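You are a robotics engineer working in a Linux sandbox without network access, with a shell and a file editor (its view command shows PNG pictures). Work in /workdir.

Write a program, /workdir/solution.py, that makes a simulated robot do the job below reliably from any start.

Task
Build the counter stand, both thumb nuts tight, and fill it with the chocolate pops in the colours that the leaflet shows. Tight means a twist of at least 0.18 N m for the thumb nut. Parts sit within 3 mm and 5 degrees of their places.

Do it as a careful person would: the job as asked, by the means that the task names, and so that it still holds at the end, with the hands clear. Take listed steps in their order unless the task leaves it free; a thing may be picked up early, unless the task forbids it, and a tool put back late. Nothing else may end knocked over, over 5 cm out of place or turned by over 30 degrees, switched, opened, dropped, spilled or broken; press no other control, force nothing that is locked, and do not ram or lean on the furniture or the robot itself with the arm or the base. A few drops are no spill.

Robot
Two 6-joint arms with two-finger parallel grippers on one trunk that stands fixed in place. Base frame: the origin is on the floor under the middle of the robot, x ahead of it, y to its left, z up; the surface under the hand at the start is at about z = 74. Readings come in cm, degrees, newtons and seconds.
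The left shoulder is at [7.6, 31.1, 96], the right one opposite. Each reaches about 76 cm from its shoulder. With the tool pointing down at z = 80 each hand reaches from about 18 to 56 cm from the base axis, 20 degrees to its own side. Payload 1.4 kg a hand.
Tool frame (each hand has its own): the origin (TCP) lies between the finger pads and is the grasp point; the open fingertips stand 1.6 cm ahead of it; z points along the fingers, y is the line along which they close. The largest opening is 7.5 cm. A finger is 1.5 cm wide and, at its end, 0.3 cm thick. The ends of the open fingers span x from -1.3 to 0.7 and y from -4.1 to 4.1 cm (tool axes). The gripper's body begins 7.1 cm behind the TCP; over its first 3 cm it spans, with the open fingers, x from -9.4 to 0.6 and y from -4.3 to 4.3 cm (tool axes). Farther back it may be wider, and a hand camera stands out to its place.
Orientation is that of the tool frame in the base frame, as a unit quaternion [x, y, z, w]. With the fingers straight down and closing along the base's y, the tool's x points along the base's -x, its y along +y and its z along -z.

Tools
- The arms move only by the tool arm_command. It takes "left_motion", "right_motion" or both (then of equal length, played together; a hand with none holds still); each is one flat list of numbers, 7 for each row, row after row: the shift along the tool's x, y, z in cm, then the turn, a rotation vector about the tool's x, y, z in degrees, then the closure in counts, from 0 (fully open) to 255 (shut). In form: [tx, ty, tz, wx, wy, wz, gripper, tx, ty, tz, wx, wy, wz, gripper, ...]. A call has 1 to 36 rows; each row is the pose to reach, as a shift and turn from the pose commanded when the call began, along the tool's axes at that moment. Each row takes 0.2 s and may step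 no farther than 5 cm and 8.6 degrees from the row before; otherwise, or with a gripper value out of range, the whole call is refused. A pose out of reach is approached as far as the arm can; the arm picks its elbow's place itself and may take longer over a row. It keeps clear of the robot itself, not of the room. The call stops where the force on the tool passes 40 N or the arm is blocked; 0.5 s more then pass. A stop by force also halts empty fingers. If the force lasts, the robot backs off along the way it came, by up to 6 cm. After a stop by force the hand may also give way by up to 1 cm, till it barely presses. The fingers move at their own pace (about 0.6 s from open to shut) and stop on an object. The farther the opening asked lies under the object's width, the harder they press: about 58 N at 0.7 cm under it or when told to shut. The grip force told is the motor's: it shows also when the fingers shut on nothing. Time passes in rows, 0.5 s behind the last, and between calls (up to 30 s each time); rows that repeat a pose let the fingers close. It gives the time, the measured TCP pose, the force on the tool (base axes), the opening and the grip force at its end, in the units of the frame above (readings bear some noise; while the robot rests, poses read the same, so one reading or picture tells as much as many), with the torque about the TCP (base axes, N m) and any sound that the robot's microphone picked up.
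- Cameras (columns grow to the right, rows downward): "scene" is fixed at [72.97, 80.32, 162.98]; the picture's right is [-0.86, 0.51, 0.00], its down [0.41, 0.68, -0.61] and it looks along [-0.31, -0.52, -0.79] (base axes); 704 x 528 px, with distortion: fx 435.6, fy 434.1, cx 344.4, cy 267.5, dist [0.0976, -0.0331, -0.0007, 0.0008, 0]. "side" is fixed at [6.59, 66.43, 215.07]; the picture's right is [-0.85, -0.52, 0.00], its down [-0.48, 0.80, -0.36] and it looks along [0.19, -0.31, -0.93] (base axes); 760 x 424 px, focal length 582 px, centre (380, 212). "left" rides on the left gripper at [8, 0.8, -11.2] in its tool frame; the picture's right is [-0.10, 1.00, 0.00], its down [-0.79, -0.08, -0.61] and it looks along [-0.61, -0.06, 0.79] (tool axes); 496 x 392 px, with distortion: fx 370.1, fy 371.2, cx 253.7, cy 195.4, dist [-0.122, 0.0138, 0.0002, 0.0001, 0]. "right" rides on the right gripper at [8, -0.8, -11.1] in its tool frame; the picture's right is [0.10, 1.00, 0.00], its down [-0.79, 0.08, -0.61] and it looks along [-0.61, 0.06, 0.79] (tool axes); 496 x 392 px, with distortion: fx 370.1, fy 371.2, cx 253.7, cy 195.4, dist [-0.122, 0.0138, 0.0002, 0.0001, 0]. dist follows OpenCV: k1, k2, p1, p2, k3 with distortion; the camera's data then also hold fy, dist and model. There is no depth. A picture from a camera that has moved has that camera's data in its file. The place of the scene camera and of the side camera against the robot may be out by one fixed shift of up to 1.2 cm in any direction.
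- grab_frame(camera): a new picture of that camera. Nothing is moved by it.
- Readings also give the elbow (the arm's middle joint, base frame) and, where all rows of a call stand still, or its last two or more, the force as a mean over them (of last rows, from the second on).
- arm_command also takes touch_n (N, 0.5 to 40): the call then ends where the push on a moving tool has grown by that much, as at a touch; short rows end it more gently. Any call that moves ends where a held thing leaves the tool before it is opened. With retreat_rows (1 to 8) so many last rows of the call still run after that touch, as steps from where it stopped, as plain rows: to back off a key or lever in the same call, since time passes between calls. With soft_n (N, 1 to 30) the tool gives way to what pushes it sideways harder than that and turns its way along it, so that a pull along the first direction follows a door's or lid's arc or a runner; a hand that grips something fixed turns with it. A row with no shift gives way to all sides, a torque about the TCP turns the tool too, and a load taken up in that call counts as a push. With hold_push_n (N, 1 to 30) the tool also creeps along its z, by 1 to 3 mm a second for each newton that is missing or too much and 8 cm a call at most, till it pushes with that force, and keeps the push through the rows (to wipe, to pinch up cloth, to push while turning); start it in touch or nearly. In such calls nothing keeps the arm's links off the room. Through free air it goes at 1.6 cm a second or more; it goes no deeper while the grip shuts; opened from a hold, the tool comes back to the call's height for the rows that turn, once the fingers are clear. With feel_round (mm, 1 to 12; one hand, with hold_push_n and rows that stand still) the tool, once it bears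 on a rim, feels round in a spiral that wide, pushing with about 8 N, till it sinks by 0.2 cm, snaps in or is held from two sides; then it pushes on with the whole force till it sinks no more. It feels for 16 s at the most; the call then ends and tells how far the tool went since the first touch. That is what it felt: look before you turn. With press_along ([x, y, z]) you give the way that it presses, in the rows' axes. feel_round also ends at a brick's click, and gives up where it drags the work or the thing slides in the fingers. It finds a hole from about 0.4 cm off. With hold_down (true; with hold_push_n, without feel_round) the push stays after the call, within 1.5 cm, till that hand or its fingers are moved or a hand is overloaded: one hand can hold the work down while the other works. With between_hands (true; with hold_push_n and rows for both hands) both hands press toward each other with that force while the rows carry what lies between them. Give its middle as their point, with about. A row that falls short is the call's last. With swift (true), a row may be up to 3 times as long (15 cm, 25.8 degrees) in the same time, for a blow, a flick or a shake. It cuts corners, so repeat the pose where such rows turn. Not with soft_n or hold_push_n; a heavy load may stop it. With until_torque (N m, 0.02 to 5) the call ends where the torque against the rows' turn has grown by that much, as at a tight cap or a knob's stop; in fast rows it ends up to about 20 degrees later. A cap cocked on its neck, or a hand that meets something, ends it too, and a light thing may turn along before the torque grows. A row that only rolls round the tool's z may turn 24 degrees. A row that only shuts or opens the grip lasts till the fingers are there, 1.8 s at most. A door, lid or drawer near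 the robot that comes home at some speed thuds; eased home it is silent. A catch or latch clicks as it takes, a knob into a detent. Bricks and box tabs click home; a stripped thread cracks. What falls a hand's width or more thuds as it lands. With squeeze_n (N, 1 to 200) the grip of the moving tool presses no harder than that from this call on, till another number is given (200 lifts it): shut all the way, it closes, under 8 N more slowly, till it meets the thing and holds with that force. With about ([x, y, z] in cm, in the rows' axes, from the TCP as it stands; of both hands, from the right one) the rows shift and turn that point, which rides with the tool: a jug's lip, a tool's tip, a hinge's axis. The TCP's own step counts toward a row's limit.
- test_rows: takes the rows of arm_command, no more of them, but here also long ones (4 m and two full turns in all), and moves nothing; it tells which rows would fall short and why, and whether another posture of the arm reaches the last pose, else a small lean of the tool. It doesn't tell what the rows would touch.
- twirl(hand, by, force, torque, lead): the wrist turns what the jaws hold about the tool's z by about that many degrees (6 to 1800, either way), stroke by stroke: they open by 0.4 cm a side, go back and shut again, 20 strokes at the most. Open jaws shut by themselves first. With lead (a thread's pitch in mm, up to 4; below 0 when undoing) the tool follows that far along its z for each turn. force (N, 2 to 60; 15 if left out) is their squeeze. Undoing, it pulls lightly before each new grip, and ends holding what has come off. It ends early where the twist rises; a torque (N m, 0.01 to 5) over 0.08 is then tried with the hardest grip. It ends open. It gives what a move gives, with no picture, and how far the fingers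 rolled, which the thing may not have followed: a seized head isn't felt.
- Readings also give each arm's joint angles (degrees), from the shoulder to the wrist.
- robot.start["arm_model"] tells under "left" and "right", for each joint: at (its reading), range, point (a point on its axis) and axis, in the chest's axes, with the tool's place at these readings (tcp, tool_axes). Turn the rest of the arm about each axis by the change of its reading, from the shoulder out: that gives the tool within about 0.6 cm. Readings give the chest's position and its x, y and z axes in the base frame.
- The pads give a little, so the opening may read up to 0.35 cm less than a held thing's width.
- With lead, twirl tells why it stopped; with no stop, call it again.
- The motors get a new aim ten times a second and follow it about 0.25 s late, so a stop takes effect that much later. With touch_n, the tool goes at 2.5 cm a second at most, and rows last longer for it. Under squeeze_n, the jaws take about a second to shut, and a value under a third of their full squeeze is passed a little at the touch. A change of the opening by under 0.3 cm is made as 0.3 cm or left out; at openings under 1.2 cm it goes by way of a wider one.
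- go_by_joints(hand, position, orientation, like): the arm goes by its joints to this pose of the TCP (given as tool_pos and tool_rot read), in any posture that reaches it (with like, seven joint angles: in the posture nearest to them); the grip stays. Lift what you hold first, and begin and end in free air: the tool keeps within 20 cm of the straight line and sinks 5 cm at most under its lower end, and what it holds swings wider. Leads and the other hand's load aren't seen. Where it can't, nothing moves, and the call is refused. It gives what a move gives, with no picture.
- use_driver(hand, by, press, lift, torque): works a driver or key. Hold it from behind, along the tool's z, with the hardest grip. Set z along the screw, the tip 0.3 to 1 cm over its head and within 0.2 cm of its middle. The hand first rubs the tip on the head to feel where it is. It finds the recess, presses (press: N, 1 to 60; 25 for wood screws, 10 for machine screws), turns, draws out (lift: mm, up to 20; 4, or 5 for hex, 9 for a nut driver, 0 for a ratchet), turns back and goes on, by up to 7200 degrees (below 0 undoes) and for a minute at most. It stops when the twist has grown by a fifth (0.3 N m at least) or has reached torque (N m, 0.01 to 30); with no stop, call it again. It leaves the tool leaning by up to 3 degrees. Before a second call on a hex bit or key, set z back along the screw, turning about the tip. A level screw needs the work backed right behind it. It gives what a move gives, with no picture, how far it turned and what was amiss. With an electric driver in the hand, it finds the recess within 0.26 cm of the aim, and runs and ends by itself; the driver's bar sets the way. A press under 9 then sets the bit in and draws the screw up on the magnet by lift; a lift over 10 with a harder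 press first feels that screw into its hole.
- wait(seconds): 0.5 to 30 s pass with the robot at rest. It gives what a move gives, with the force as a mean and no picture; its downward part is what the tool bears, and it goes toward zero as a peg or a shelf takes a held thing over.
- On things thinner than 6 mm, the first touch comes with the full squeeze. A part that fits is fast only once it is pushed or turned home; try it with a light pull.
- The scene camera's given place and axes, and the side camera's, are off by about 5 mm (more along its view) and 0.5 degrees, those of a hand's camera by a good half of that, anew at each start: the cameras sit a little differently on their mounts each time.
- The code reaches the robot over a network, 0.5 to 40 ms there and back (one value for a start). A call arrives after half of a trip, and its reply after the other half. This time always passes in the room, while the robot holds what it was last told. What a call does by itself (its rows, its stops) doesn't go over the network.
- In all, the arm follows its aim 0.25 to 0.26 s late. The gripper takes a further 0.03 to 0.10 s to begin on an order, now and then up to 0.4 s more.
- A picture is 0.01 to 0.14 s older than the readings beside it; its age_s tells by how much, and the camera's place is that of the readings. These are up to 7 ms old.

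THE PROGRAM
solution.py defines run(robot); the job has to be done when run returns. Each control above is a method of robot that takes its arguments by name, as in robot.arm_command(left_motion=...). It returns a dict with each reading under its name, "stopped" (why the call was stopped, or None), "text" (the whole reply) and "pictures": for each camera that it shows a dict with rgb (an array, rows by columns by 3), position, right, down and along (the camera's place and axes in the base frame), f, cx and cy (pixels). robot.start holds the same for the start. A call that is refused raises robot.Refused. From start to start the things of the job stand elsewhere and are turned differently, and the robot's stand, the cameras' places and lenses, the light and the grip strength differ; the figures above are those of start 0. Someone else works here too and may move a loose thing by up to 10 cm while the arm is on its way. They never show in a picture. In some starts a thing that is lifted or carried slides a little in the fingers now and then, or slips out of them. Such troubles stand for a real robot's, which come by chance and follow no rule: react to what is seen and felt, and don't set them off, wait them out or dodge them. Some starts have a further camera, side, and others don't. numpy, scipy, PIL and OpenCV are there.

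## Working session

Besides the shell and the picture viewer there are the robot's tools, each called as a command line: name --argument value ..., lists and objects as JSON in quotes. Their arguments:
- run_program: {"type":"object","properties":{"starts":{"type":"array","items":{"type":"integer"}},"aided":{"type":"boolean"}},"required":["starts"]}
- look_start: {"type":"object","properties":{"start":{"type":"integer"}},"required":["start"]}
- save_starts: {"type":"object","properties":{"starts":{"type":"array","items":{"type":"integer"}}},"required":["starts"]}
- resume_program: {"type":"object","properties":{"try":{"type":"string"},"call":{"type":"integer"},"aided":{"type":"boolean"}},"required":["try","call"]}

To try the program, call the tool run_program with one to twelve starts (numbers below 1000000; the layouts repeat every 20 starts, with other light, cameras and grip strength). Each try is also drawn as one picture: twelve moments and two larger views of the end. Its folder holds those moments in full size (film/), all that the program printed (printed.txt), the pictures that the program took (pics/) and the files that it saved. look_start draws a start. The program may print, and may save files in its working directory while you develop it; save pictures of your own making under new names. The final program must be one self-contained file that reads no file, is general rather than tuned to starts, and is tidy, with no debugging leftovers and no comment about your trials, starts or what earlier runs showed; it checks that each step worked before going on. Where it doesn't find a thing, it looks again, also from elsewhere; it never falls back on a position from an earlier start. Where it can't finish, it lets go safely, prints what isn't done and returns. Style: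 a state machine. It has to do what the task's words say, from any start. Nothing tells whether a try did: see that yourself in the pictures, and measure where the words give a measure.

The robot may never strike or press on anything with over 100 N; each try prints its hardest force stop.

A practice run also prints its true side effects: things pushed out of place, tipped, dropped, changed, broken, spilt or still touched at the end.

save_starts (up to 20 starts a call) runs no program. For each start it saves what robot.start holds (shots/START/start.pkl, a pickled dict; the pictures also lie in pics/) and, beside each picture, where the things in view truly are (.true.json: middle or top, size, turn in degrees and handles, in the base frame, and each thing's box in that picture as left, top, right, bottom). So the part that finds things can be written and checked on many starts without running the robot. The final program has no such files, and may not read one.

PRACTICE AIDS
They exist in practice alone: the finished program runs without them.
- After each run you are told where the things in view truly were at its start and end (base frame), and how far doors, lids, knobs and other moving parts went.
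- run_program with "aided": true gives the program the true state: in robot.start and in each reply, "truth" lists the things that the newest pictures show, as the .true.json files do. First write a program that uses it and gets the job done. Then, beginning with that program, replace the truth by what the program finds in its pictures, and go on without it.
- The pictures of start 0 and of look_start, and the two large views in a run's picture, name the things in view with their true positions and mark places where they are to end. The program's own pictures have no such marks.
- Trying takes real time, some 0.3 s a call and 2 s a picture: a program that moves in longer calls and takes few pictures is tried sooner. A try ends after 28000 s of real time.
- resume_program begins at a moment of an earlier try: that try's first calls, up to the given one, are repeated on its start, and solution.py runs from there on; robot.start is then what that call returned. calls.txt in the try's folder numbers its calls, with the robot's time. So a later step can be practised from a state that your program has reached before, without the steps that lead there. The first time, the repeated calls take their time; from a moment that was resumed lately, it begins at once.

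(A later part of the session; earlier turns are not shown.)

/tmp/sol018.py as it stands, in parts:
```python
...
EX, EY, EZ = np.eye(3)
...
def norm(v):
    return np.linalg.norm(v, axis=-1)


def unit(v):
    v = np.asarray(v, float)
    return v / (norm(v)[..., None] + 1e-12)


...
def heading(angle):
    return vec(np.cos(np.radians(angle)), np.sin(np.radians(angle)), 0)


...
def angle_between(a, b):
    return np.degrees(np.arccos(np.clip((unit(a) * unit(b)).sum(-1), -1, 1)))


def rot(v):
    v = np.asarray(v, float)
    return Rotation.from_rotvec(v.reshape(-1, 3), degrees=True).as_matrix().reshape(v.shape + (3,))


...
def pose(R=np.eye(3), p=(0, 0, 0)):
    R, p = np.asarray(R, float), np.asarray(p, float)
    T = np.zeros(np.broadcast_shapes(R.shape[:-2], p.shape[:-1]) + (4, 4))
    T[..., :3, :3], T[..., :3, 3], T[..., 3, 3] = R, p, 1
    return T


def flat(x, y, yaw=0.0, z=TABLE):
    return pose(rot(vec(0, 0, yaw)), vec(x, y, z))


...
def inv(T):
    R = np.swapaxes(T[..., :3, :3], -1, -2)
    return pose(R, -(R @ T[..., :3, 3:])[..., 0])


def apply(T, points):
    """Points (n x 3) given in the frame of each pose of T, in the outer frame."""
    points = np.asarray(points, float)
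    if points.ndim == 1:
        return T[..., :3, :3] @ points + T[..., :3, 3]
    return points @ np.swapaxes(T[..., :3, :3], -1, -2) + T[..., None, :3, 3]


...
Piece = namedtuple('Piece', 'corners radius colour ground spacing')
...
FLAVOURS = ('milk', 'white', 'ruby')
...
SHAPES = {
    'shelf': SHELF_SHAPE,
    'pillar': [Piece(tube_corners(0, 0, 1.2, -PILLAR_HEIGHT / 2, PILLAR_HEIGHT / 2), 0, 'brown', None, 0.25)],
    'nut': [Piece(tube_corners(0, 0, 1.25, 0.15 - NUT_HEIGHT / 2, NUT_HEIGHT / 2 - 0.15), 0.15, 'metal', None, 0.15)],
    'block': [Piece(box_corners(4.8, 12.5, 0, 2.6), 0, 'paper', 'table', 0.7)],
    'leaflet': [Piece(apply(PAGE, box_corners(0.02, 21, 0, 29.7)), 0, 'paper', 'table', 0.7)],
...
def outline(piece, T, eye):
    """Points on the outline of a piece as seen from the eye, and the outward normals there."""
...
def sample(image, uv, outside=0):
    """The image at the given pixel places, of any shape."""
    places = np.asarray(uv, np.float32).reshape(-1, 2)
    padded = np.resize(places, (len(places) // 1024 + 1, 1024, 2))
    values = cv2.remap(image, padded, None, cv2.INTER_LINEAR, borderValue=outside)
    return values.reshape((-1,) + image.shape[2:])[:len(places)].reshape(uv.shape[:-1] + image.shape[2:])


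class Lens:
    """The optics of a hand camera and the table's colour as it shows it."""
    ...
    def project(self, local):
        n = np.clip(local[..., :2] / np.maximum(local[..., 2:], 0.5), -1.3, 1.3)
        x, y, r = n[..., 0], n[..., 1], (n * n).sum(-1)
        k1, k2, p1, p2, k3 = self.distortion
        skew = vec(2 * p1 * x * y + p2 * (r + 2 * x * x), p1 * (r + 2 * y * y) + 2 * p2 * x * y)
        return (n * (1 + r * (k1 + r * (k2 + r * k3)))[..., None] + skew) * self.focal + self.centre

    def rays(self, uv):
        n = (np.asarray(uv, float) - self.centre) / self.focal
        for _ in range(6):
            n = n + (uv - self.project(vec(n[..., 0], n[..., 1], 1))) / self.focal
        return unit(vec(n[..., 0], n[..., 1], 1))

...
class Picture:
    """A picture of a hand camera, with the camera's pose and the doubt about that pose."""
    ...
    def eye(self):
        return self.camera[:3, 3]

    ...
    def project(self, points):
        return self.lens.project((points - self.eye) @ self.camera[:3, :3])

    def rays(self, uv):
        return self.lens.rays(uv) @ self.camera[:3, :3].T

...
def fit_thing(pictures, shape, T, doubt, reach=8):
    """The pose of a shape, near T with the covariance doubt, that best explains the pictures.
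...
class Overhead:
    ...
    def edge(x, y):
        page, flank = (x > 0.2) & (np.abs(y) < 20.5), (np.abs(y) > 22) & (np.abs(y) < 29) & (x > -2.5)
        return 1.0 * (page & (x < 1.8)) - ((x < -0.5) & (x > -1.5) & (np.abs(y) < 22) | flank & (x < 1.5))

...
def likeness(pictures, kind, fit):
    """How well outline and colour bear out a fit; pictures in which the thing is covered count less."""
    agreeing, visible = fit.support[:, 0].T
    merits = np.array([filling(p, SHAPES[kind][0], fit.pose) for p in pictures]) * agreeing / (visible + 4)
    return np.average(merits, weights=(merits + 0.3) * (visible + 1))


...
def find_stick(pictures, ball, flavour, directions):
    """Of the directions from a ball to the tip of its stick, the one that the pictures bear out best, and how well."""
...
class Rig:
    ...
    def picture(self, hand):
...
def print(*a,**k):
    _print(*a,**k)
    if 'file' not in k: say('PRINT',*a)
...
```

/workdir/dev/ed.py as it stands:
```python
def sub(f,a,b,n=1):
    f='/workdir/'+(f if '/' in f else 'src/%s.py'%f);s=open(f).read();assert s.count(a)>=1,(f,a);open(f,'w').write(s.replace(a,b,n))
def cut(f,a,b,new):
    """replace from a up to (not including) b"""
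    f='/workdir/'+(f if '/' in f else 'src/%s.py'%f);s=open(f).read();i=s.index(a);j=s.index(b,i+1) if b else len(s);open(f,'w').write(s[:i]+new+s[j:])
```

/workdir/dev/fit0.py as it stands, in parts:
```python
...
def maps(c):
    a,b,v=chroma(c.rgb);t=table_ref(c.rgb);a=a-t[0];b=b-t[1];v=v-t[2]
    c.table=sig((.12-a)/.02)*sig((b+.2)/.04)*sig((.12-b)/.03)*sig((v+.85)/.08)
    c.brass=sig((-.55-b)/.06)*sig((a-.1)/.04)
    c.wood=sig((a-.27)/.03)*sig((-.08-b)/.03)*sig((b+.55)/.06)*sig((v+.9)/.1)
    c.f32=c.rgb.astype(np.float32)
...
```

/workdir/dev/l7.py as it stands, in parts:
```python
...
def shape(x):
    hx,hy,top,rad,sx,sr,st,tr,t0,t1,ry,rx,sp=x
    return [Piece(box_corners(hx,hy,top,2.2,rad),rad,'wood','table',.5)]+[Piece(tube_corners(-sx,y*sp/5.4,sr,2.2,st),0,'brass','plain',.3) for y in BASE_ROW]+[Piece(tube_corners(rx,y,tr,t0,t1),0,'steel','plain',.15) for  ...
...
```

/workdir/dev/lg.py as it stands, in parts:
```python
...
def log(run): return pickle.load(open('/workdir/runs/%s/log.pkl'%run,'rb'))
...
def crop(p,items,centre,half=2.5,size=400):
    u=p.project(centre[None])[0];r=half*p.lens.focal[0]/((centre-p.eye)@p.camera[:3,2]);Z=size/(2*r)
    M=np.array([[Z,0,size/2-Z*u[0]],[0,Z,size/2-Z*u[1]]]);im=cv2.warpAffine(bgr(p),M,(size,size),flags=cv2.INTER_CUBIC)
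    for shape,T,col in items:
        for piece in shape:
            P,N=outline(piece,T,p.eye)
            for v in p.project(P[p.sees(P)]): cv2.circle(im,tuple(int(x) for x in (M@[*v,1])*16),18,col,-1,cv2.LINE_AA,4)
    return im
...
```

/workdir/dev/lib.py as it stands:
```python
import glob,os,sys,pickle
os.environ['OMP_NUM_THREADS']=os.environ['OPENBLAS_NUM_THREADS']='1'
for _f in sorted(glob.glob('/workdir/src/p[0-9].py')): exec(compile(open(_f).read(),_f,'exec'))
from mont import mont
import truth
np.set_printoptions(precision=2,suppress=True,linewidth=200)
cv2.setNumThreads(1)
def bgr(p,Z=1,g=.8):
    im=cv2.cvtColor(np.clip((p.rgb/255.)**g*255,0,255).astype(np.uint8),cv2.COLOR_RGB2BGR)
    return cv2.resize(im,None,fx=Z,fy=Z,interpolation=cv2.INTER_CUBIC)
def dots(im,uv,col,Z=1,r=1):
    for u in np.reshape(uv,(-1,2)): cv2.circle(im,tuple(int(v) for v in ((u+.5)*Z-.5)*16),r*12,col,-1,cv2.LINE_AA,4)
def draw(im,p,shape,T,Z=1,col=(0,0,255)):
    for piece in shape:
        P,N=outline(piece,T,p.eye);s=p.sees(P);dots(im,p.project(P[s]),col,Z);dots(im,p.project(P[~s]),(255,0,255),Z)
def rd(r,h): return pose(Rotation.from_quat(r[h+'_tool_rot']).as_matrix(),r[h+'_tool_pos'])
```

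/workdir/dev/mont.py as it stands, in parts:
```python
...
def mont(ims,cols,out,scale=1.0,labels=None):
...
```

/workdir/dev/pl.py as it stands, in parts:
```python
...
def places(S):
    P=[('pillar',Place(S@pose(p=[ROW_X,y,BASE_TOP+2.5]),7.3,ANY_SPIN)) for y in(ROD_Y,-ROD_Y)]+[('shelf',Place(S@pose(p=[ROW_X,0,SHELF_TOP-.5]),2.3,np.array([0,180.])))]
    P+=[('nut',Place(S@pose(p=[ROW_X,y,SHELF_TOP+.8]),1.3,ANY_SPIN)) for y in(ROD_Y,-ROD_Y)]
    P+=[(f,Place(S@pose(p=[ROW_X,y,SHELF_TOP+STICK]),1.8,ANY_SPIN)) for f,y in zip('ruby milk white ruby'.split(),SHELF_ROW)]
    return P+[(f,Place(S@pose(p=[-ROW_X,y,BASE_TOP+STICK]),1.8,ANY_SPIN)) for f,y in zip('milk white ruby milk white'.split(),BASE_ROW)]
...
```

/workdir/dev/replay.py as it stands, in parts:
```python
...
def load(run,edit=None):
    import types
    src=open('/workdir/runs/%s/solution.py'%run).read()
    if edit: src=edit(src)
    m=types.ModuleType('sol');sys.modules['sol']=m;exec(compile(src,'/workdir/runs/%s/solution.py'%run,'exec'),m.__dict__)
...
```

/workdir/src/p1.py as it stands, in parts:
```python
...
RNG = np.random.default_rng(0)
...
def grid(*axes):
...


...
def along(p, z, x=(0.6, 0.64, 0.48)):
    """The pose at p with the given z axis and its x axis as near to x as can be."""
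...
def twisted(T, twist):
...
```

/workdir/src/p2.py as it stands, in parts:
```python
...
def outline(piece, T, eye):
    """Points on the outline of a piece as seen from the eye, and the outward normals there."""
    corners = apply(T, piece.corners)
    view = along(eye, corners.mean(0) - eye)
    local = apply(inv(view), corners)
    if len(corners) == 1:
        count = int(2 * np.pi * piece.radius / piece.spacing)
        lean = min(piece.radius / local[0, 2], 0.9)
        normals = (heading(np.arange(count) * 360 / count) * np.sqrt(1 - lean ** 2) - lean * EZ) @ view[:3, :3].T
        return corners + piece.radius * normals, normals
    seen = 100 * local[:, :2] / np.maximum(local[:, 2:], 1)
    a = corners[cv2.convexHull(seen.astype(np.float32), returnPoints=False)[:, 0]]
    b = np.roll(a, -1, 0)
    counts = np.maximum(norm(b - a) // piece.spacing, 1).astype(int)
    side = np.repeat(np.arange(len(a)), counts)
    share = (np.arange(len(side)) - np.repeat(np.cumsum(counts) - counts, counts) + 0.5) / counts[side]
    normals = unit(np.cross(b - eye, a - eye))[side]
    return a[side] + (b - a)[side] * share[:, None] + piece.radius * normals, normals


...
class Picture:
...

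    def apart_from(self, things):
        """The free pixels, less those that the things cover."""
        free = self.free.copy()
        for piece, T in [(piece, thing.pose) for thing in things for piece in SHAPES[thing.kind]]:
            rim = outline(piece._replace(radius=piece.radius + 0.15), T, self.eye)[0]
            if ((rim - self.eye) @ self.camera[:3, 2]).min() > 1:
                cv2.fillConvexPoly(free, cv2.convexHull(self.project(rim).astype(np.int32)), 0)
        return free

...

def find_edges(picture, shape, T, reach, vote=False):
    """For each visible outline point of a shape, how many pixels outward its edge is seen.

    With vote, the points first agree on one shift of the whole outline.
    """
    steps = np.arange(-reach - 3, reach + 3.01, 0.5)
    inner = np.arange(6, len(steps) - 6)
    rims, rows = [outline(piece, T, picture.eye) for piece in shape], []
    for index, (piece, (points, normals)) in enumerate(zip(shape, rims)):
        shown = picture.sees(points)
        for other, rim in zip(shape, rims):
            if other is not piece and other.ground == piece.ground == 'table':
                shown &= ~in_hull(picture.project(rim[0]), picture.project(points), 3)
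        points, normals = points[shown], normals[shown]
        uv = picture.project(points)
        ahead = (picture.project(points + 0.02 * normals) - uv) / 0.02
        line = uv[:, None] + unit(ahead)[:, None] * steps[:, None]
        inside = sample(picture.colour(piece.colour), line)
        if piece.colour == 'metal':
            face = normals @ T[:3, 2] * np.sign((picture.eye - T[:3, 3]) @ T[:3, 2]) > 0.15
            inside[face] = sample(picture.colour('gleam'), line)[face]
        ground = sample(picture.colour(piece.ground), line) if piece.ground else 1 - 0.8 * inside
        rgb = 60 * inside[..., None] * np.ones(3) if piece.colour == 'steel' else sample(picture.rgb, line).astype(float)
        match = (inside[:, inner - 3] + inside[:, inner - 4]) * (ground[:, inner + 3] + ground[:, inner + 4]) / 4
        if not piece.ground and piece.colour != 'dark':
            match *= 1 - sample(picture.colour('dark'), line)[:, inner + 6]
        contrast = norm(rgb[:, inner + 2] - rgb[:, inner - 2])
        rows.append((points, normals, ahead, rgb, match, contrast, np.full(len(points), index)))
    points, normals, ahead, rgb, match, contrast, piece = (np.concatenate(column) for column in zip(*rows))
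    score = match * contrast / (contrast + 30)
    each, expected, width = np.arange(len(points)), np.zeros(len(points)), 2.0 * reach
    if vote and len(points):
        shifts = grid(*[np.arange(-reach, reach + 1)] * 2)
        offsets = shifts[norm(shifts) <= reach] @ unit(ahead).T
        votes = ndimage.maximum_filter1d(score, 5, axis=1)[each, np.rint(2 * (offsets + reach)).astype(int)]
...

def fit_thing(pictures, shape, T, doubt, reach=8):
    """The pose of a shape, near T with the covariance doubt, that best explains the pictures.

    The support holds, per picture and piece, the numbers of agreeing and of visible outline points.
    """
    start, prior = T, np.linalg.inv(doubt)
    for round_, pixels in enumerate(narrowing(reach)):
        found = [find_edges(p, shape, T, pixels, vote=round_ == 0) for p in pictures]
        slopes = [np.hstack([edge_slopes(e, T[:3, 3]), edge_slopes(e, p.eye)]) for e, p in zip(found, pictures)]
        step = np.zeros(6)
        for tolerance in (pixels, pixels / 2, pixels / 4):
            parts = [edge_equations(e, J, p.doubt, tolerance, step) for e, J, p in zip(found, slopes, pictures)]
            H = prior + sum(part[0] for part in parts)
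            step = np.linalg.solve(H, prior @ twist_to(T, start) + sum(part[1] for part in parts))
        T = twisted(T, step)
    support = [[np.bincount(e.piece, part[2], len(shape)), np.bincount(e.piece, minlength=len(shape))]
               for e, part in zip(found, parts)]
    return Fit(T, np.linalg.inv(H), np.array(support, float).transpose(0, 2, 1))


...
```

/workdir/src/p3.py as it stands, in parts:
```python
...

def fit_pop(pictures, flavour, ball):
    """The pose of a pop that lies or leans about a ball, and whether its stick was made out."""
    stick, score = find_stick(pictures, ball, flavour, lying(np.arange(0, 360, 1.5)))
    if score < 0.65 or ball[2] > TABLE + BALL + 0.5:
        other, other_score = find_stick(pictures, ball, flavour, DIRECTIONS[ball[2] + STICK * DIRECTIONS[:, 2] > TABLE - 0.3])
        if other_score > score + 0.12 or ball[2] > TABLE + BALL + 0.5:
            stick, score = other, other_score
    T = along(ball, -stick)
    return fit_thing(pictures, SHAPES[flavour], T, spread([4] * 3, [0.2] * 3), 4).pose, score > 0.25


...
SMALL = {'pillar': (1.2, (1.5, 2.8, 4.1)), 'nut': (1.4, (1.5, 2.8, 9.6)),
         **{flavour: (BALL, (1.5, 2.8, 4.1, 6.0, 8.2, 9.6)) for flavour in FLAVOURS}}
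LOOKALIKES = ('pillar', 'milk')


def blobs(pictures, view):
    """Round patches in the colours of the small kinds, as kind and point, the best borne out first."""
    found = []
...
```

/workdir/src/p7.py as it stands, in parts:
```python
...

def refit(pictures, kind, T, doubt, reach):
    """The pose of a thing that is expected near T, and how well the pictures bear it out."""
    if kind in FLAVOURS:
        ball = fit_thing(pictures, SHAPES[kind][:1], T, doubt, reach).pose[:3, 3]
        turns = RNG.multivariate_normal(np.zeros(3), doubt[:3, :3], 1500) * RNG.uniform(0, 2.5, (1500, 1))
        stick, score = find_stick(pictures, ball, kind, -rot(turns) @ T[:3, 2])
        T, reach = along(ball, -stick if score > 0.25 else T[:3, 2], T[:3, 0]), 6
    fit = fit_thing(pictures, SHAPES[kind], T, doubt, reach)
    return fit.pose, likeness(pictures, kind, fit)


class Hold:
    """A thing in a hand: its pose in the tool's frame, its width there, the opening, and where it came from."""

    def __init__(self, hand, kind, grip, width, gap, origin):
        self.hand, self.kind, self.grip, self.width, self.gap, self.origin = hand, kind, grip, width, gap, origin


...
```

View /workdir/v/a.png

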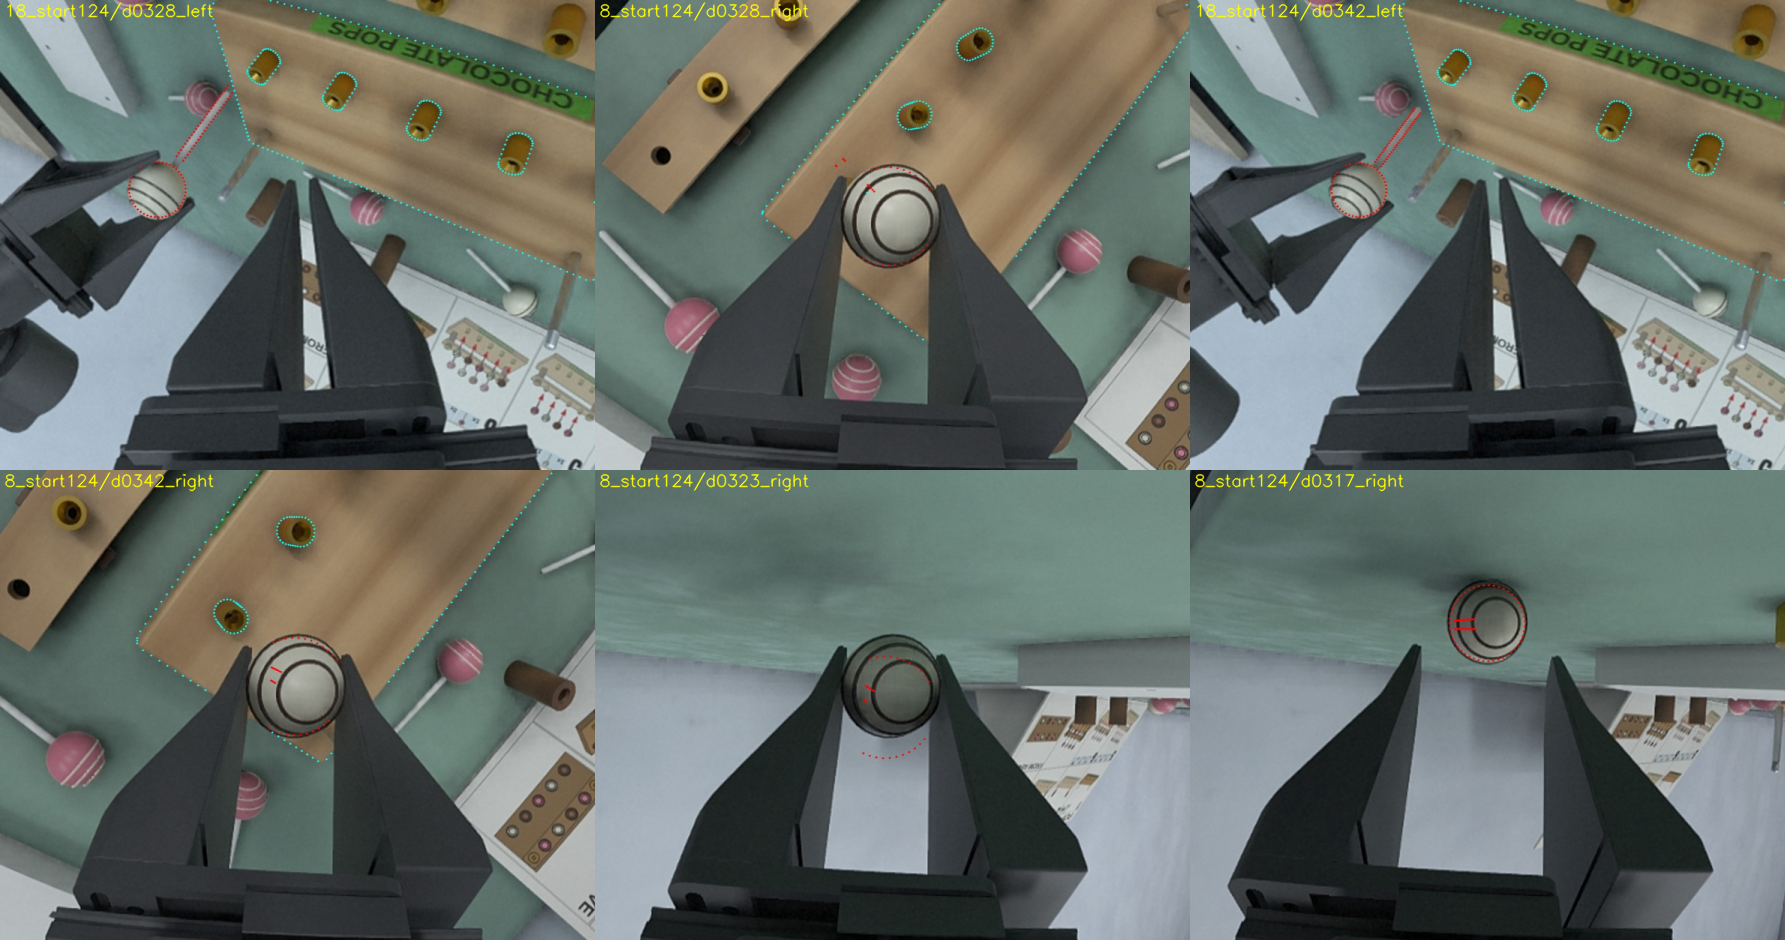

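```bash
cd /workdir/dev; cat /tmp/rp?.txt; cat > a9.py <<'E'
from lg import *
for run in ['018_start121','018_start122','018_start123','018_start124','018_start127']:
    L=log(run);H={}
    for n,(name,k,r) in enumerate(L):
        for t in r.get('truth') or []:
            if 'pop' in t['name'] and 'rest' not in t['name'] and abs(t['centre'][2]-80.65)<.11 and t['tilt']<9:
                h=H.setdefault((t['name'][:4],round(t['centre'][1]/5.4+.3)),[]);e=(t['centre'][0],t['centre'][1],t['tilt'])
                if not h or h[-1][1:]!=e: h.append((n,)+e)
    for k,h in H.items(): print(run[-3:],k,h[-5:])
print([t for t in L[-1][2]['truth'] if 'pop' in t['name']][:1])
E
python a9.py
```

```text
121 ('whit', 1) [(135, 45.3, 1.1, 2), (137, 45.1, 1.1, 4), (540, 45.1, 1.1, 5), (545, 45.0, 1.1, 5), (788, 45.0, 1.1, 6)]
121 ('ruby', 3) [(546, 44.7, 11.9, 1), (547, 44.7, 12.0, 0), (549, 44.8, 11.9, 2), (550, 44.5, 12.1, 2), (772, 44.5, 12.1, 3)]
121 ('whit', 4) [(797, 44.1, 17.3, 5), (798, 44.1, 17.5, 5), (893, 44.1, 17.3, 5)]
122 ('milk', 3) [(596, 46.4, 15.1, 3), (597, 46.4, 15.0, 3), (631, 46.4, 15.0, 4), (702, 46.4, 14.9, 4), (812, 46.4, 14.9, 5)]
122 ('ruby', 4) [(651, 46.6, 20.7, 1), (652, 46.7, 20.6, 2), (655, 46.7, 20.5, 2), (656, 46.8, 20.5, 3), (813, 46.8, 20.5, 4)]
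122 ('whit', 5) [(812, 46.6, 26.1, 1), (813, 46.7, 26.1, 1), (814, 46.7, 26.0, 2), (815, 46.8, 25.9, 3)]
123 ('whit', 4) [(127, 38.2, 17.8, 1), (129, 38.2, 17.9, 1), (130, 38.1, 18.0, 3), (131, 38.2, 17.5, 5), (1246, 38.3, 17.5, 5)]
123 ('ruby', 6) [(1464, 38.3, 28.6, 0), (1465, 38.3, 28.5, 0), (1466, 38.3, 28.5, 1), (1467, 38.5, 28.9, 6), (1468, 38.4, 28.9, 6)]
124 ('whit', 0) [(487, 39.9, -0.7, 1), (488, 39.9, -0.7, 2), (489, 39.9, -0.8, 2), (490, 40.0, -0.7, 3), (491, 39.7, -0.4, 6)]
124 ('milk', 1) [(524, 39.9, 4.5, 2), (526, 40.0, 4.4, 4), (527, 40.1, 4.5, 4), (560, 40.1, 4.5, 5), (680, 40.1, 4.4, 5)]
124 ('ruby', 2) [(564, 39.9, 10.0, 0), (567, 39.8, 9.9, 1), (568, 39.6, 9.8, 5), (569, 39.5, 9.8, 5), (606, 39.5, 9.8, 6)]
124 ('whit', 3) [(610, 39.8, 15.4, 0), (611, 39.8, 15.3, 0), (612, 39.9, 15.4, 1), (615, 39.5, 15.4, 5)]
124 ('milk', 4) [(678, 39.5, 20.4, 8), (680, 39.5, 20.3, 8)]
127 ('whit', 0) [(514, 40.0, -3.1, 1), (516, 40.0, -3.1, 2), (517, 39.9, -3.0, 3), (555, 39.9, -3.0, 4), (600, 39.9, -2.9, 4)]
127 ('ruby', 2) [(558, 39.5, 7.6, 0), (593, 39.6, 7.5, 1), (594, 39.6, 7.6, 0), (595, 39.6, 7.5, 0), (598, 39.6, 7.6, 0)]
127 ('whit', 3) [(597, 39.4, 13.0, 1), (600, 39.4, 12.9, 1), (601, 39.3, 13.3, 6)]
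[{'name': 'milk chocolate pop', 'centre': [38.8, 53.1, 74.9], 'size': [3.1, 2.9, 8.9], 'yaw': -24.0, 'tilt': 80, 'foot_top_z': [72.7, 77.2]}]
```

```bash
cd /workdir/dev; cat > cs.py <<'E'
"""cases: recorded refit calls"""
from lg import *
_L={}
def cases(run): return [dict(c,run=run) for c in pickle.load(open('/workdir/runs/%s/cases.pkl'%run,'rb'))]
def getlog(run):
    if run not in _L: _L[run]=log(run)
    return _L[run]
def pics(c):
    L=getlog(c['run']);P=[]
    for d in c['pics']:
        data=dict(L[d['n']][2]['pictures'][d['hand']]);data['rgb']=cv2.imdecode(data['rgb'],1)
        key=(c['run'],d['hand'])
        if key not in _L: _L[key]=Lens(data)
        lens=_L[key];lens.table_tones=d['tones']
        p=Picture(data['rgb'],lens,d['hand'],d['q'],d['gap'],d['camera'],d['doubt']);p.blockers=d['blockers'];p.on_stand=d['on_stand'];P.append(p)
    return P
def true(c):
    """true pose (in the program's world) of the thing nearest to the expected one"""
    L=getlog(c['run']);n=c['n'];T=[t for r in L[max(n-2,0):n+1] for t in r[2].get('truth') or []][::-1]
    b=[t for r in L[n::-1] for t in r[2].get('truth') or [] if t['name']=='stand base'][0]
    S=flat(*b['centre'][:2],b['yaw']+90)
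    if S[:3,0]@c['stand'][:3,0]<0: S=S@pose(rot(180*EZ))
    W=c['stand']@inv(S);O=[]
    for t in T:
        if c['kind'] in t['name']:
            O.append((apply(W,np.array(t['centre'],float)),t['tilt'],t['yaw']))
    pop=c['kind'] in FLAVOURS
    return min(O,key=lambda o:norm(o[0]-apply(c['T'],-2.95*EZ*pop))) if O else None
E
sleep 420; cat /tmp/rp?.txt; tail -qn1 /tmp/f_*/dbg.txt | cut -c1-30
```

```text
pick: the milk is not where it was
pick: the milk is not where it was
pick: the milk is not where it was
pick: the milk is not where it was
pick: the milk is not where it was
pick: the milk is not where it was
pick: the white is not where it was
pick: the white is not where it was
pick: the white is not where it was
pick: the milk is not where it was
put: the milk left the hand
pick: the milk is not where it was
pick: the milk is not where it was
pick: the milk is not where it was
pick: the milk is not where it was
Not done: milk at y = -5 cm, milk at y = +11 cm
018_start121 51
pick: the milk is not where it was
pick: the milk is not where it was
pick: the milk is not where it was
pick: the milk is not where it was
pick: the milk is not where it was
pick: the milk is not where it was
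pick: the milk is not where it was
put: the milk is not seen in the hand
pick: the milk is not where it was
pick: the milk is not where it was
pick: the milk is not where it was
pick: the milk is not where it was
Not done: milk at y = -5 cm, milk at y = +11 cm
018_start127 44
[1248 2043s] END cpu 420.47
[735 1271s]  cam left reach 8 
[750 1170s]  cam left reach 8 
[985 1540s] END cpu 274.24
```

```bash
cd /workdir/dev; cat > a9.py <<'E'
from cs import *
ims=[]
for run in ['018_start121','018_start127']:
  for c in cases(run):
    if c['who'][0]=='measure' and len(c['pics'])==2 and c['reach']<15 and len(ims)<24:
        P=pics(c);T=c['result'][0]
        for p in P:
            im=crop(p,[],T[:3,3],2,300);cv2.putText(im,'%s %d %.2f'%(run[-3:],c['n'],c['result'][1]),(3,14),0,.5,(0,255,255));ims.append(im)
mont(ims,6,'/workdir/v/a.png',1)
E
python a9.py
```

```text
(no output)
```

View /workdir/v/a.png

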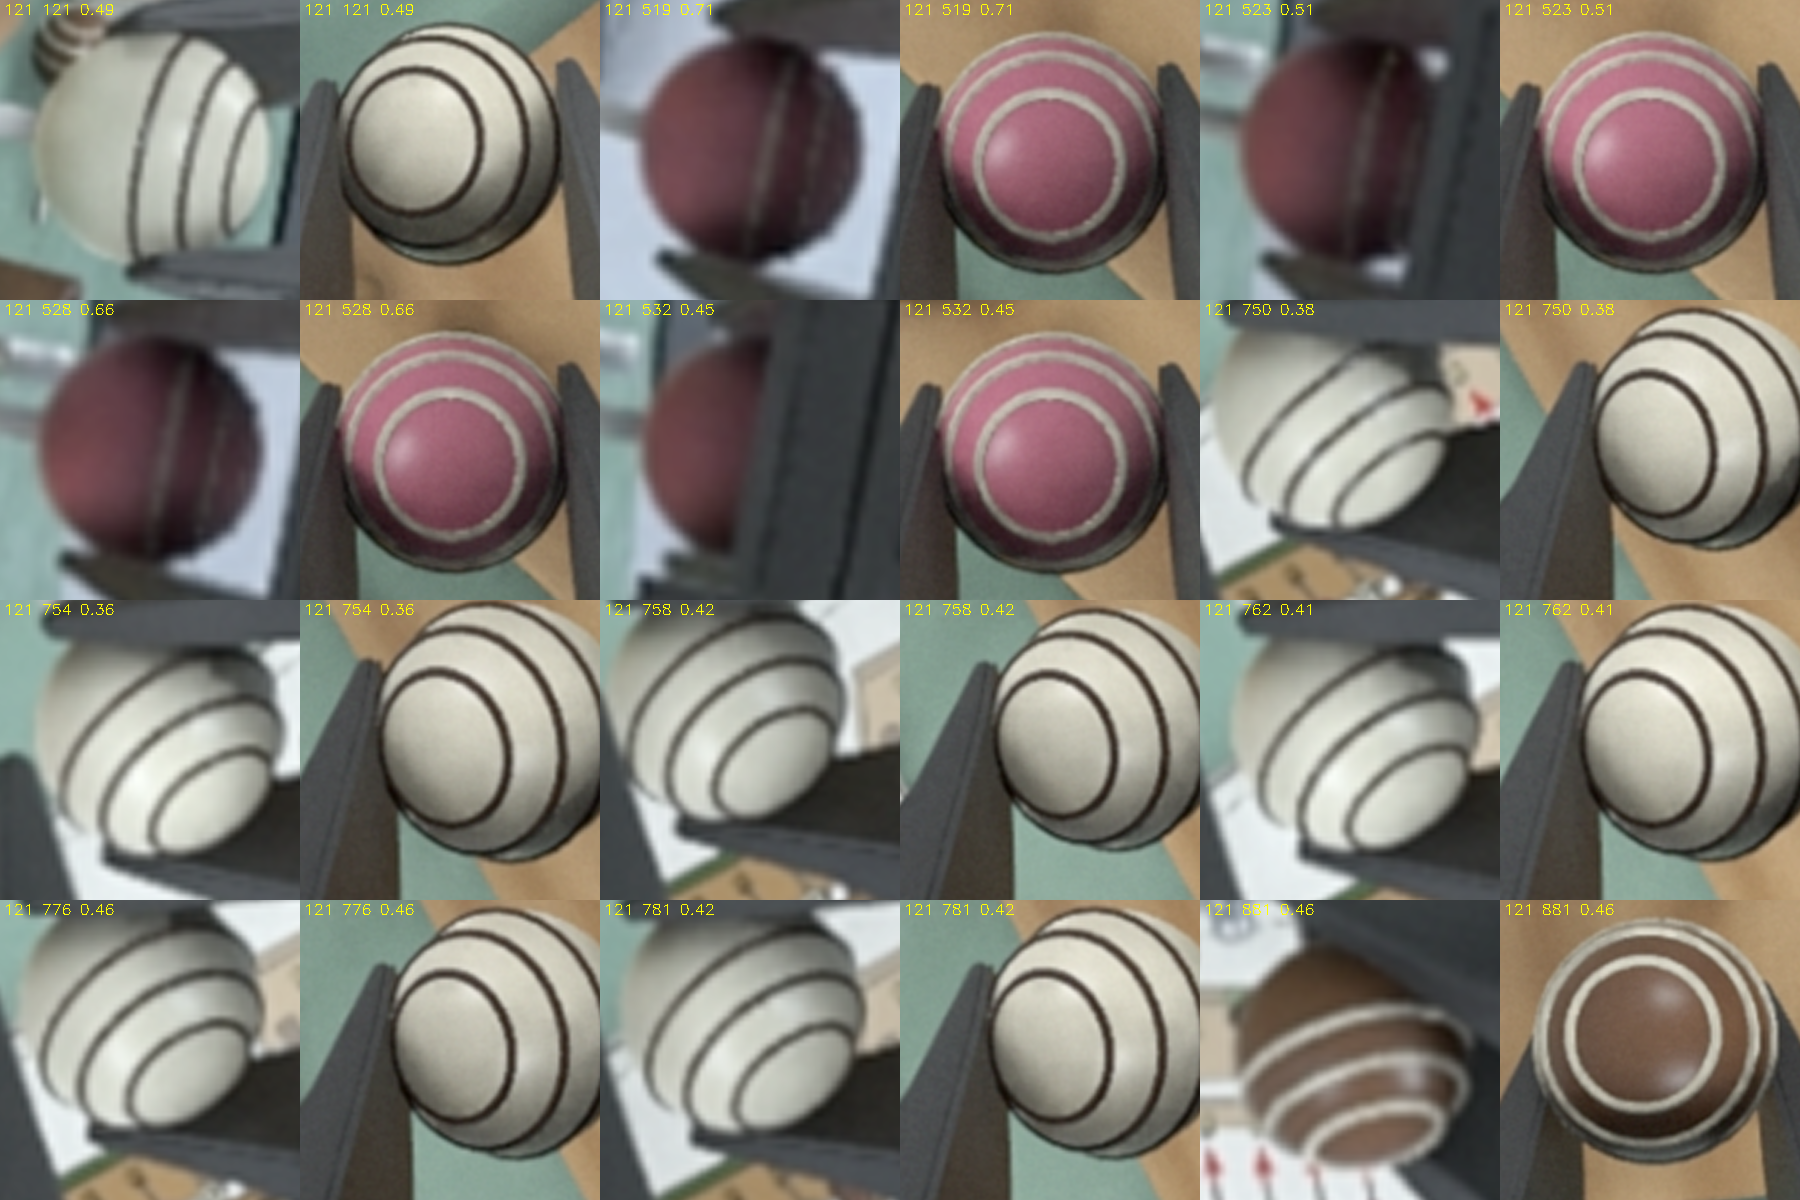

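```bash
cd /workdir/dev; grep -h start /tmp/rp?.txt; cat > a9.py <<'E'
from cs import *
Z=np.arange(-.2,1.5,.02);H=[]
for run in ['018_start121','018_start127','018_start124']:
  for c in cases(run):
    if c['result'][1]>.55 and c['kind'] in FLAVOURS:
        T=c['result'][0];t=true(c)
        if t is None or abs(angle_between(T[:3,2],EZ)-t[1])>2: continue
        for p in pics(c):
            a=angle_between(p.eye-T[:3,3],T[:3,2])
            if not 40<a<110 or norm(p.eye-T[:3,3])>27: continue
            g=cv2.GaussianBlur(np.log(p.rgb[...,1].astype(np.float32)+6),(0,0),.6)*(-1 if c['kind']=='white' else 1)
            s=cv2.morphologyEx(g,cv2.MORPH_TOPHAT,cv2.getStructuringElement(cv2.MORPH_ELLIPSE,(7,7)))
            P=apply(T,(heading(np.arange(0,360,5))[None]*np.sqrt(2.25-Z**2)[:,None,None]+Z[:,None,None]*EZ).reshape(-1,3))
            w=((P-T[:3,3])*unit(p.eye-P)).sum(1)>.8
            v=(sample(s,p.project(P))*w).reshape(len(Z),-1).sum(1)/(w.reshape(len(Z),-1).sum(1)+3)
            pk=[i for i in range(1,len(Z)-1) if v[i]==v[max(i-8,0):i+9].max() and v[i]>.08]
            print(run[-3:],c['n'],c['kind'],'%.0f %.0f'%(a,norm(p.eye-T[:3,3])),Z[pk],v[pk],'floor %.2f'%np.median(v))
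E
python a9.py
```

```text
018_start121 51
018_start124 90
018_start127 44
127 521 white 74 18 [0.22 0.8  1.26] [0.67 0.71 0.56] floor 0.01
127 672 milk 82 19 [0.3  0.88 1.3 ] [0.55 0.62 0.37] floor 0.01
127 678 milk 85 15 [0.36 0.92] [0.49 0.55] floor 0.01
124 494 white 67 24 [0.28 0.86 1.28] [0.59 0.66 0.5 ] floor 0.01
124 499 milk 54 18 [0.18 0.78 1.24] [0.67 0.62 0.74] floor 0.01
```

```bash
cd /workdir/dev; cat > e2.py <<'E'
from ed import *
sub('p2','''       for flavour in FLAVOURS}}
''','''       for flavour in FLAVOURS}}

# Three thin rings are drizzled round each ball, square to the stick; here by radius and height.
RINGS = {flavour: [Piece(radius * heading(np.arange(0, 360, 8)) + height * EZ, 0, flavour, 'ring', 0)
                   for radius, height in ((1.49, 0.27), (1.27, 0.83), (0.85, 1.26))] for flavour in FLAVOURS}
''')
sub('p2','''    corners = apply(T, piece.corners)
    view =''','''    corners = apply(T, piece.corners)
    if piece.ground == 'ring':
        corners = corners[angle_between(corners - T[:3, 3], eye - corners) < 68]
        return corners, unit(np.cross(np.cross(T[:3, 2], corners - T[:3, 3]), corners - eye))
    view =''')
sub('p2','''    def apart_from(''','''    def thin_lines(self, flavour):
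        """How much each pixel looks like a ring on a ball of this flavour."""
        sign = -1 if flavour == 'white' else 1
        if sign not in self.maps:
            green = sign * np.log(cv2.GaussianBlur(self.rgb[..., 1].astype(np.float32), (0, 0), 0.6) + 6)
            lines = cv2.morphologyEx(green, cv2.MORPH_TOPHAT, cv2.getStructuringElement(cv2.MORPH_ELLIPSE, (7, 7)))
            self.maps[sign] = np.tanh(2 * np.maximum(lines - 0.05, 0))
        return self.maps[sign]

    def apart_from(''')
sub('p2','''            if other is not piece and other.ground == piece.ground == 'table':''','''            behind_ball = piece.colour == 'stick' and other is shape[0]
            if behind_ball or other is not piece and other.ground == piece.ground == 'table':''')
cut('p2','''        inside = sample(picture.colour(piece.colour), line)''','''        contrast = norm(rgb[:, inner + 2]''','''        rgb, match = profile(picture, piece, line, inner, normals @ T[:3, 2] * np.sign((picture.eye - T[:3, 3]) @ T[:3, 2]))
''')
sub('p2','''def find_edges(''','''def profile(picture, piece, line, inner, upness):
    """Colours on lines across a piece's outline, and how well the two sides suit it at the inner places.

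    A ring is summed up across, so that it shows as an edge.
    """
    if piece.ground == 'ring':
        ring = sample(picture.thin_lines(piece.colour), line)
        return 20 * np.cumsum(ring, 1)[..., None] * np.ones(3), ring[:, inner]
    inside = sample(picture.colour(piece.colour), line)
    if piece.colour == 'metal':
        inside[upness > 0.15] = sample(picture.colour('gleam'), line)[upness > 0.15]
    ground = sample(picture.colour(piece.ground), line) if piece.ground else 1 - 0.8 * inside
    match = (inside[:, inner - 3] + inside[:, inner - 4]) * (ground[:, inner + 3] + ground[:, inner + 4]) / 4
    if not piece.ground and piece.colour != 'dark':
        match *= 1 - sample(picture.colour('dark'), line)[:, inner + 6]
    return 60 * inside[..., None] * np.ones(3) if piece.colour == 'steel' else sample(picture.rgb, line).astype(float), match


def find_edges(''')
sub('p2','''        ring = sample(picture.thin_lines(piece.colour), line)
        return 20 * np.cumsum(ring, 1)[..., None] * np.ones(3), ring[:, inner]''','''        ring = sample(picture.thin_lines(piece.colour), line)
        return 20 * (np.cumsum(ring, 1) - ring / 2)[..., None] * np.ones(3), ring[:, inner]''')
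sub('p2','def fit_thing(pictures, shape, T, doubt, reach=8):','def fit_thing(pictures, shape, T, doubt, reach=8, guess=None):')
sub('p2','''    start, prior = T, np.linalg.inv(doubt)
    for round_''','''    start, prior, T = T, np.linalg.inv(doubt), T if guess is None else guess
    for round_''')
sub('p3','''def fit_pop(''','''def seek_ball(picture, flavour, T, doubt, reach):
    """The pose near T at which the colour and the rings of a ball best suit a picture."""
    turns = np.vstack([np.zeros(3), 1.3 * RNG.multivariate_normal(np.zeros(3), doubt[:3, :3], 24)])
    shifts = grid(*[np.arange(-reach, reach + 1, 1.5)] * 2)
    shifts, ball = shifts[norm(shifts) <= reach], T[:3, 3]

    def mean_at(image, points):
        uv = picture.project(points) + shifts[:, None]
        free = sample(picture.free, uv)
        return (sample(image, uv) * free).sum(1) / (free.sum(1) + 12)

    spokes, colour = outline(SHAPES[flavour][0], T, picture.eye)[0] - ball, picture.colour(flavour)
    face = mean_at(colour, ball + np.vstack([0.5 * spokes, 0.85 * spokes])) - mean_at(colour, ball + 1.15 * spokes)
    poses = twisted(T, np.column_stack([turns, 0 * turns]))
    rings = [np.vstack([outline(ring, P, picture.eye)[0] for ring in RINGS[flavour]]) for P in poses]
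    scores = face + 1.5 * np.array([mean_at(picture.thin_lines(flavour), points) for points in rings])
    turn, shift = np.unravel_index(np.argmax(scores - 0.1 * (norm(shifts) / reach) ** 2), scores.shape)
    ray = picture.rays(picture.project(ball) + shifts[shift])
    return pose(poses[turn, :3, :3], picture.eye + ray * norm(ball - picture.eye))


def refit_pop(pictures, flavour, T, doubt, reach):
    """A pop's pose near T: first by its ball and rings, then with its stick as well."""
    nearest = min(pictures, key=lambda picture: norm(picture.eye - T[:3, 3]))
    ball = fit_thing(pictures, SHAPES[flavour][:1] + RINGS[flavour], T, doubt, 5, seek_ball(nearest, flavour, T, doubt, reach))
    turns = RNG.multivariate_normal(np.zeros(3), ball.doubt[:3, :3] + np.eye(3), 600) * RNG.uniform(0, 2.5, (600, 1))
    stick, score = find_stick(pictures, ball.pose[:3, 3], flavour, -rot(turns) @ ball.pose[:3, 2])
    guess = along(ball.pose[:3, 3], -stick, T[:3, 0]) if score > 0.25 else ball.pose
    fit = fit_thing(pictures, SHAPES[flavour] + RINGS[flavour], T, doubt, 4, guess)
    agreeing, visible = fit.support[:, 2:].sum(1).T
    return fit.pose, max(likeness(pictures, flavour, fit), (agreeing / (visible + 12)).max() ** 2)


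def refit(pictures, kind, T, doubt, reach):
    """The pose of a thing that is expected near T, and how well the pictures bear it out."""
    if kind in FLAVOURS:
        return refit_pop(pictures, kind, T, doubt, reach)
    fit = fit_thing(pictures, SHAPES[kind], T, doubt, reach)
    return fit.pose, likeness(pictures, kind, fit)


def fit_pop(''')
cut('p7','def refit(','class Hold','')
E
python e2.py; grep -n -A6 '^def twisted\|^def twist_to\|^def along\|^def angle_between\|^def spread' ../src/p1.py | grep -v '^--' | cut -d- -f2- | head -50
cat > c1.py <<'E'
"""c1.py who runs...: refit recorded cases with the present code"""
from cs import *
import time
who=sys.argv[1];ims=[];bad=[]
for run in sys.argv[2:]:
  last=None
  for c in cases(run):
    w=c['who'][0]+('2' if len(c['pics'])>1 else '1')
    if w not in who.split(',') or c['n']==last or c['kind'] not in FLAVOURS: continue
    last=c['n'];P=pics(c);t=true(c);t0=time.time();T,m=refit(P,c['kind'],c['T'],c['doubt'],c['reach']);dt=time.time()-t0
    def err(T): return '%s %5.1f'%(apply(T,-2.95*EZ)-t[0],angle_between(T[:3,2],EZ)-t[1]) if t else '-'
    print(run[-3:],c['n'],w,c['kind'],'old %.2f'%c['result'][1],err(c['result'][0]),'| new %.2f'%m,err(T))
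    for p in P:
        im=crop(p,[(SHAPES[c['kind']]+RINGS[c['kind']],T,(0,0,255))],T[:3,3],2.4,200);cv2.putText(im,'%s %d %.2f'%(run[-3:],c['n'],m),(3,14),0,.5,(0,255,255));ims.append(im)
mont(ims[:70],10,'/workdir/v/a.png',1);print(dt)
E
python c1.py measure2 018_start121 018_start124 018_start127
```

```text
52:def angle_between(a, b):
    return np.degrees(np.arccos(np.clip((unit(a) * unit(b)).sum(-1), -1, 1)))


def rot(v):
    v = np.asarray(v, float)
    return Rotation.from_rotvec(v.reshape(-1, 3), degrees=True).as_matrix().reshape(v.shape + (3,))
76:def along(p, z, x=(0.6, 0.64, 0.48)):
    """The pose at p with the given z axis and its x axis as near to x as can be."""
    z = unit(z)
    y = unit(np.cross(z, x))
    return pose(np.stack(np.broadcast_arrays(np.cross(y, z), y, z), -1), p)


100:def twisted(T, twist):
    return pose(rot(twist[..., :3]) @ T[..., :3, :3], T[..., :3, 3] + twist[..., 3:])


104:def twist_to(A, B):
    """The twist, in base axes, that takes pose A to pose B."""
    turn = rotvec(B[..., :3, :3] @ np.swapaxes(A[..., :3, :3], -1, -2))
    return np.concatenate([turn, B[..., :3, 3] - A[..., :3, 3]], -1)


def turned(T, turn, pivot):
116:def spread(*sigmas):
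    return np.diag(np.square(np.hstack(sigmas)))


# ---------------------------------------------------------------------------------- kinematics

SIDE = {'left': 1, 'right': -1}
121 121 measure2 white old 0.49 [0.   0.12 0.06]  -0.1 | new 0.69 [-0.05  0.01  0.1 ]   0.1
121 519 measure2 ruby old 0.71 [0.01 0.08 0.06]  -0.8 | new 0.71 [0.02 0.1  0.09]  -0.9
121 523 measure2 ruby old 0.51 [0.17 0.26 0.02]   2.6 | new 0.67 [0.07 0.11 0.07]  -0.4
121 528 measure2 ruby old 0.66 [-0.11 -0.06  0.07]   2.9 | new 0.67 [0.03 0.12 0.07]  -1.4
121 532 measure2 ruby old 0.45 [0.08 0.11 0.06]   2.4 | new 0.66 [0.09 0.11 0.22]   2.2
121 750 measure2 white old 0.38 [ 0.47 -0.06  0.42]   5.0 | new 0.41 [ 0.15 -0.54 -0.37]  10.3
121 754 measure2 white old 0.36 [ 0.72 -0.08 -0.44]   0.4 | new 0.31 [ 0.55  0.04 -0.54]  -5.5
121 758 measure2 white old 0.42 [ 0.35 -0.02  0.49]  -6.5 | new 0.39 [ 0.88 -0.16 -0.53] -12.7
121 762 measure2 white old 0.41 [ 0.62 -0.1  -0.28]  -1.5 | new 0.38 [ 0.41  0.01 -0.6 ]  -4.9
121 776 measure2 white old 0.46 [ 0.63 -0.1   0.1 ]  -8.9 | new 0.28 [ 0.7  -0.02 -0.82] -10.1
121 781 measure2 white old 0.42 [ 0.61 -0.06  0.11]  -9.4 | new 0.43 [ 0.81 -0.12 -0.28]  -7.1
121 881 measure2 milk old 0.46 [0.27 0.14 0.06]   3.5 | new 0.23 [ 0.18  0.01 -1.27]  -0.5
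121 885 measure2 milk old 0.37 [ 0.23  0.17 -0.11]  -1.3 | new 0.64 [-0.16  0.02  0.05]   2.9
124 328 measure2 white old 0.38 [-0.49  0.32  0.  ]  10.6 | new 0.65 [ 0.16 -0.1  -0.54]   0.9
124 332 measure2 white old 0.39 [-0.27  0.16 -0.06]  -7.1 | new 0.69 [-0.04  0.02  0.02]  -0.8
124 337 measure2 white old 0.43 [-0.48  0.26 -0.05]  -3.6 | new 0.68 [-0.06 -0.01  0.  ]  -1.6
124 342 measure2 white old 0.38 [ 0.32 -0.19  0.07]   6.5 | new 0.68 [-0.04  0.07  0.01]  -1.3
124 461 measure2 white old 0.26 [ 0.14 -0.15  0.06]   2.9 | new 0.69 [0.01 0.12 0.05]   0.3
124 466 measure2 white old 0.23 [-0.1   0.11  0.16]   4.0 | new 0.69 [-0.06  0.01  0.14]   1.7
124 470 measure2 white old 0.24 [ 0.01 -0.05  0.07]   1.5 | new 0.69 [-0.07  0.12  0.03]  -1.9
124 475 measure2 white old 0.24 [ 0.05 -0.07  0.12]  -0.5 | new 0.69 [-0.05  0.11  0.12]   1.6
124 510 measure2 milk old 0.27 [-0.07  0.02 -0.01]  -0.3 | new 0.60 [-0.13  0.06  0.1 ]  -0.4
124 549 measure2 ruby old 0.69 [-0.02 -0.08  0.1 ]  -0.8 | new 0.70 [-0.04 -0.1   0.09]  -1.4
124 553 measure2 ruby old 0.65 [-0.02 -0.03  0.13]   0.1 | new 0.68 [-0.05 -0.08  0.13]  -0.4
124 586 measure2 white old 0.18 [ 0.04 -0.01  0.08]  -0.2 | new 0.55 [ 0.03 -0.02  0.13]  -0.5
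124 596 measure2 white old 0.27 [-0.06 -0.01  0.05]   1.1 | new 0.55 [ 0.  -0.   0.1]  -0.4
124 600 measure2 white old 0.32 [0.02 0.06 0.  ]   0.1 | new 0.55 [-0.    0.07  0.05]   0.3
124 637 measure2 milk old 0.38 [ 0.2   0.23 -0.09]  -6.7 | new 0.31 [-0.27  1.16 -0.34] -22.9
124 642 measure2 milk old 0.34 [ 0.09  0.08 -0.  ]  -5.2 | new 0.61 [-0.32 -0.27  0.12]   5.6
124 646 measure2 milk old 0.33 [0.02 0.03 0.04]  -4.7 | new 0.61 [-0.29 -0.28  0.07]   4.4
124 658 measure2 milk old 0.34 [ 0.21  0.16 -0.1 ]  -0.3 | new 0.68 [-0.07 -0.09  0.03]   1.2
124 662 measure2 milk old 0.37 [ 0.32  0.3  -0.  ]   3.9 | new 0.67 [ 0.   -0.    0.07]   0.0
124 666 measure2 milk old 0.37 [ 0.28  0.34 -0.02]  -5.6 | new 0.68 [-0.05  0.02  0.12]   0.3
124 772 measure2 milk old 0.18 [0.04 0.04 0.01]   0.4 | new 0.30 [0.03 0.04 0.02]   0.3
127 496 measure2 white old 0.23 [-0.08 -0.01 -0.01]  -0.0 | new 0.47 [-0.08 -0.01  0.04]  -0.2
127 501 measure2 white old 0.21 [-0.02  0.04  0.01]   0.7 | new 0.51 [-0.03  0.02  0.07]   0.2
127 537 measure2 ruby old 0.45 [-0.    0.07  0.06]   0.1 | new 0.62 [ 0.16  0.17 -0.33]   1.6
127 541 measure2 ruby old 0.45 [0.01 0.01 0.12]   0.4 | new 0.66 [-0.06 -0.03  0.14]   1.2
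127 581 measure2 white old 0.51 [-0.05  0.01  0.06]   0.1 | new 0.69 [-0.05  0.01  0.09]  -0.1
127 586 measure2 white old 0.44 [-0.09 -0.04  0.02]   0.1 | new 0.69 [-0.09 -0.03  0.02]   0.3
127 683 measure2 milk old 0.17 [-0.08 -0.02  0.1 ]   0.0 | new 0.29 [-0.08 -0.02  0.12]   0.2
0.23136496543884277
```

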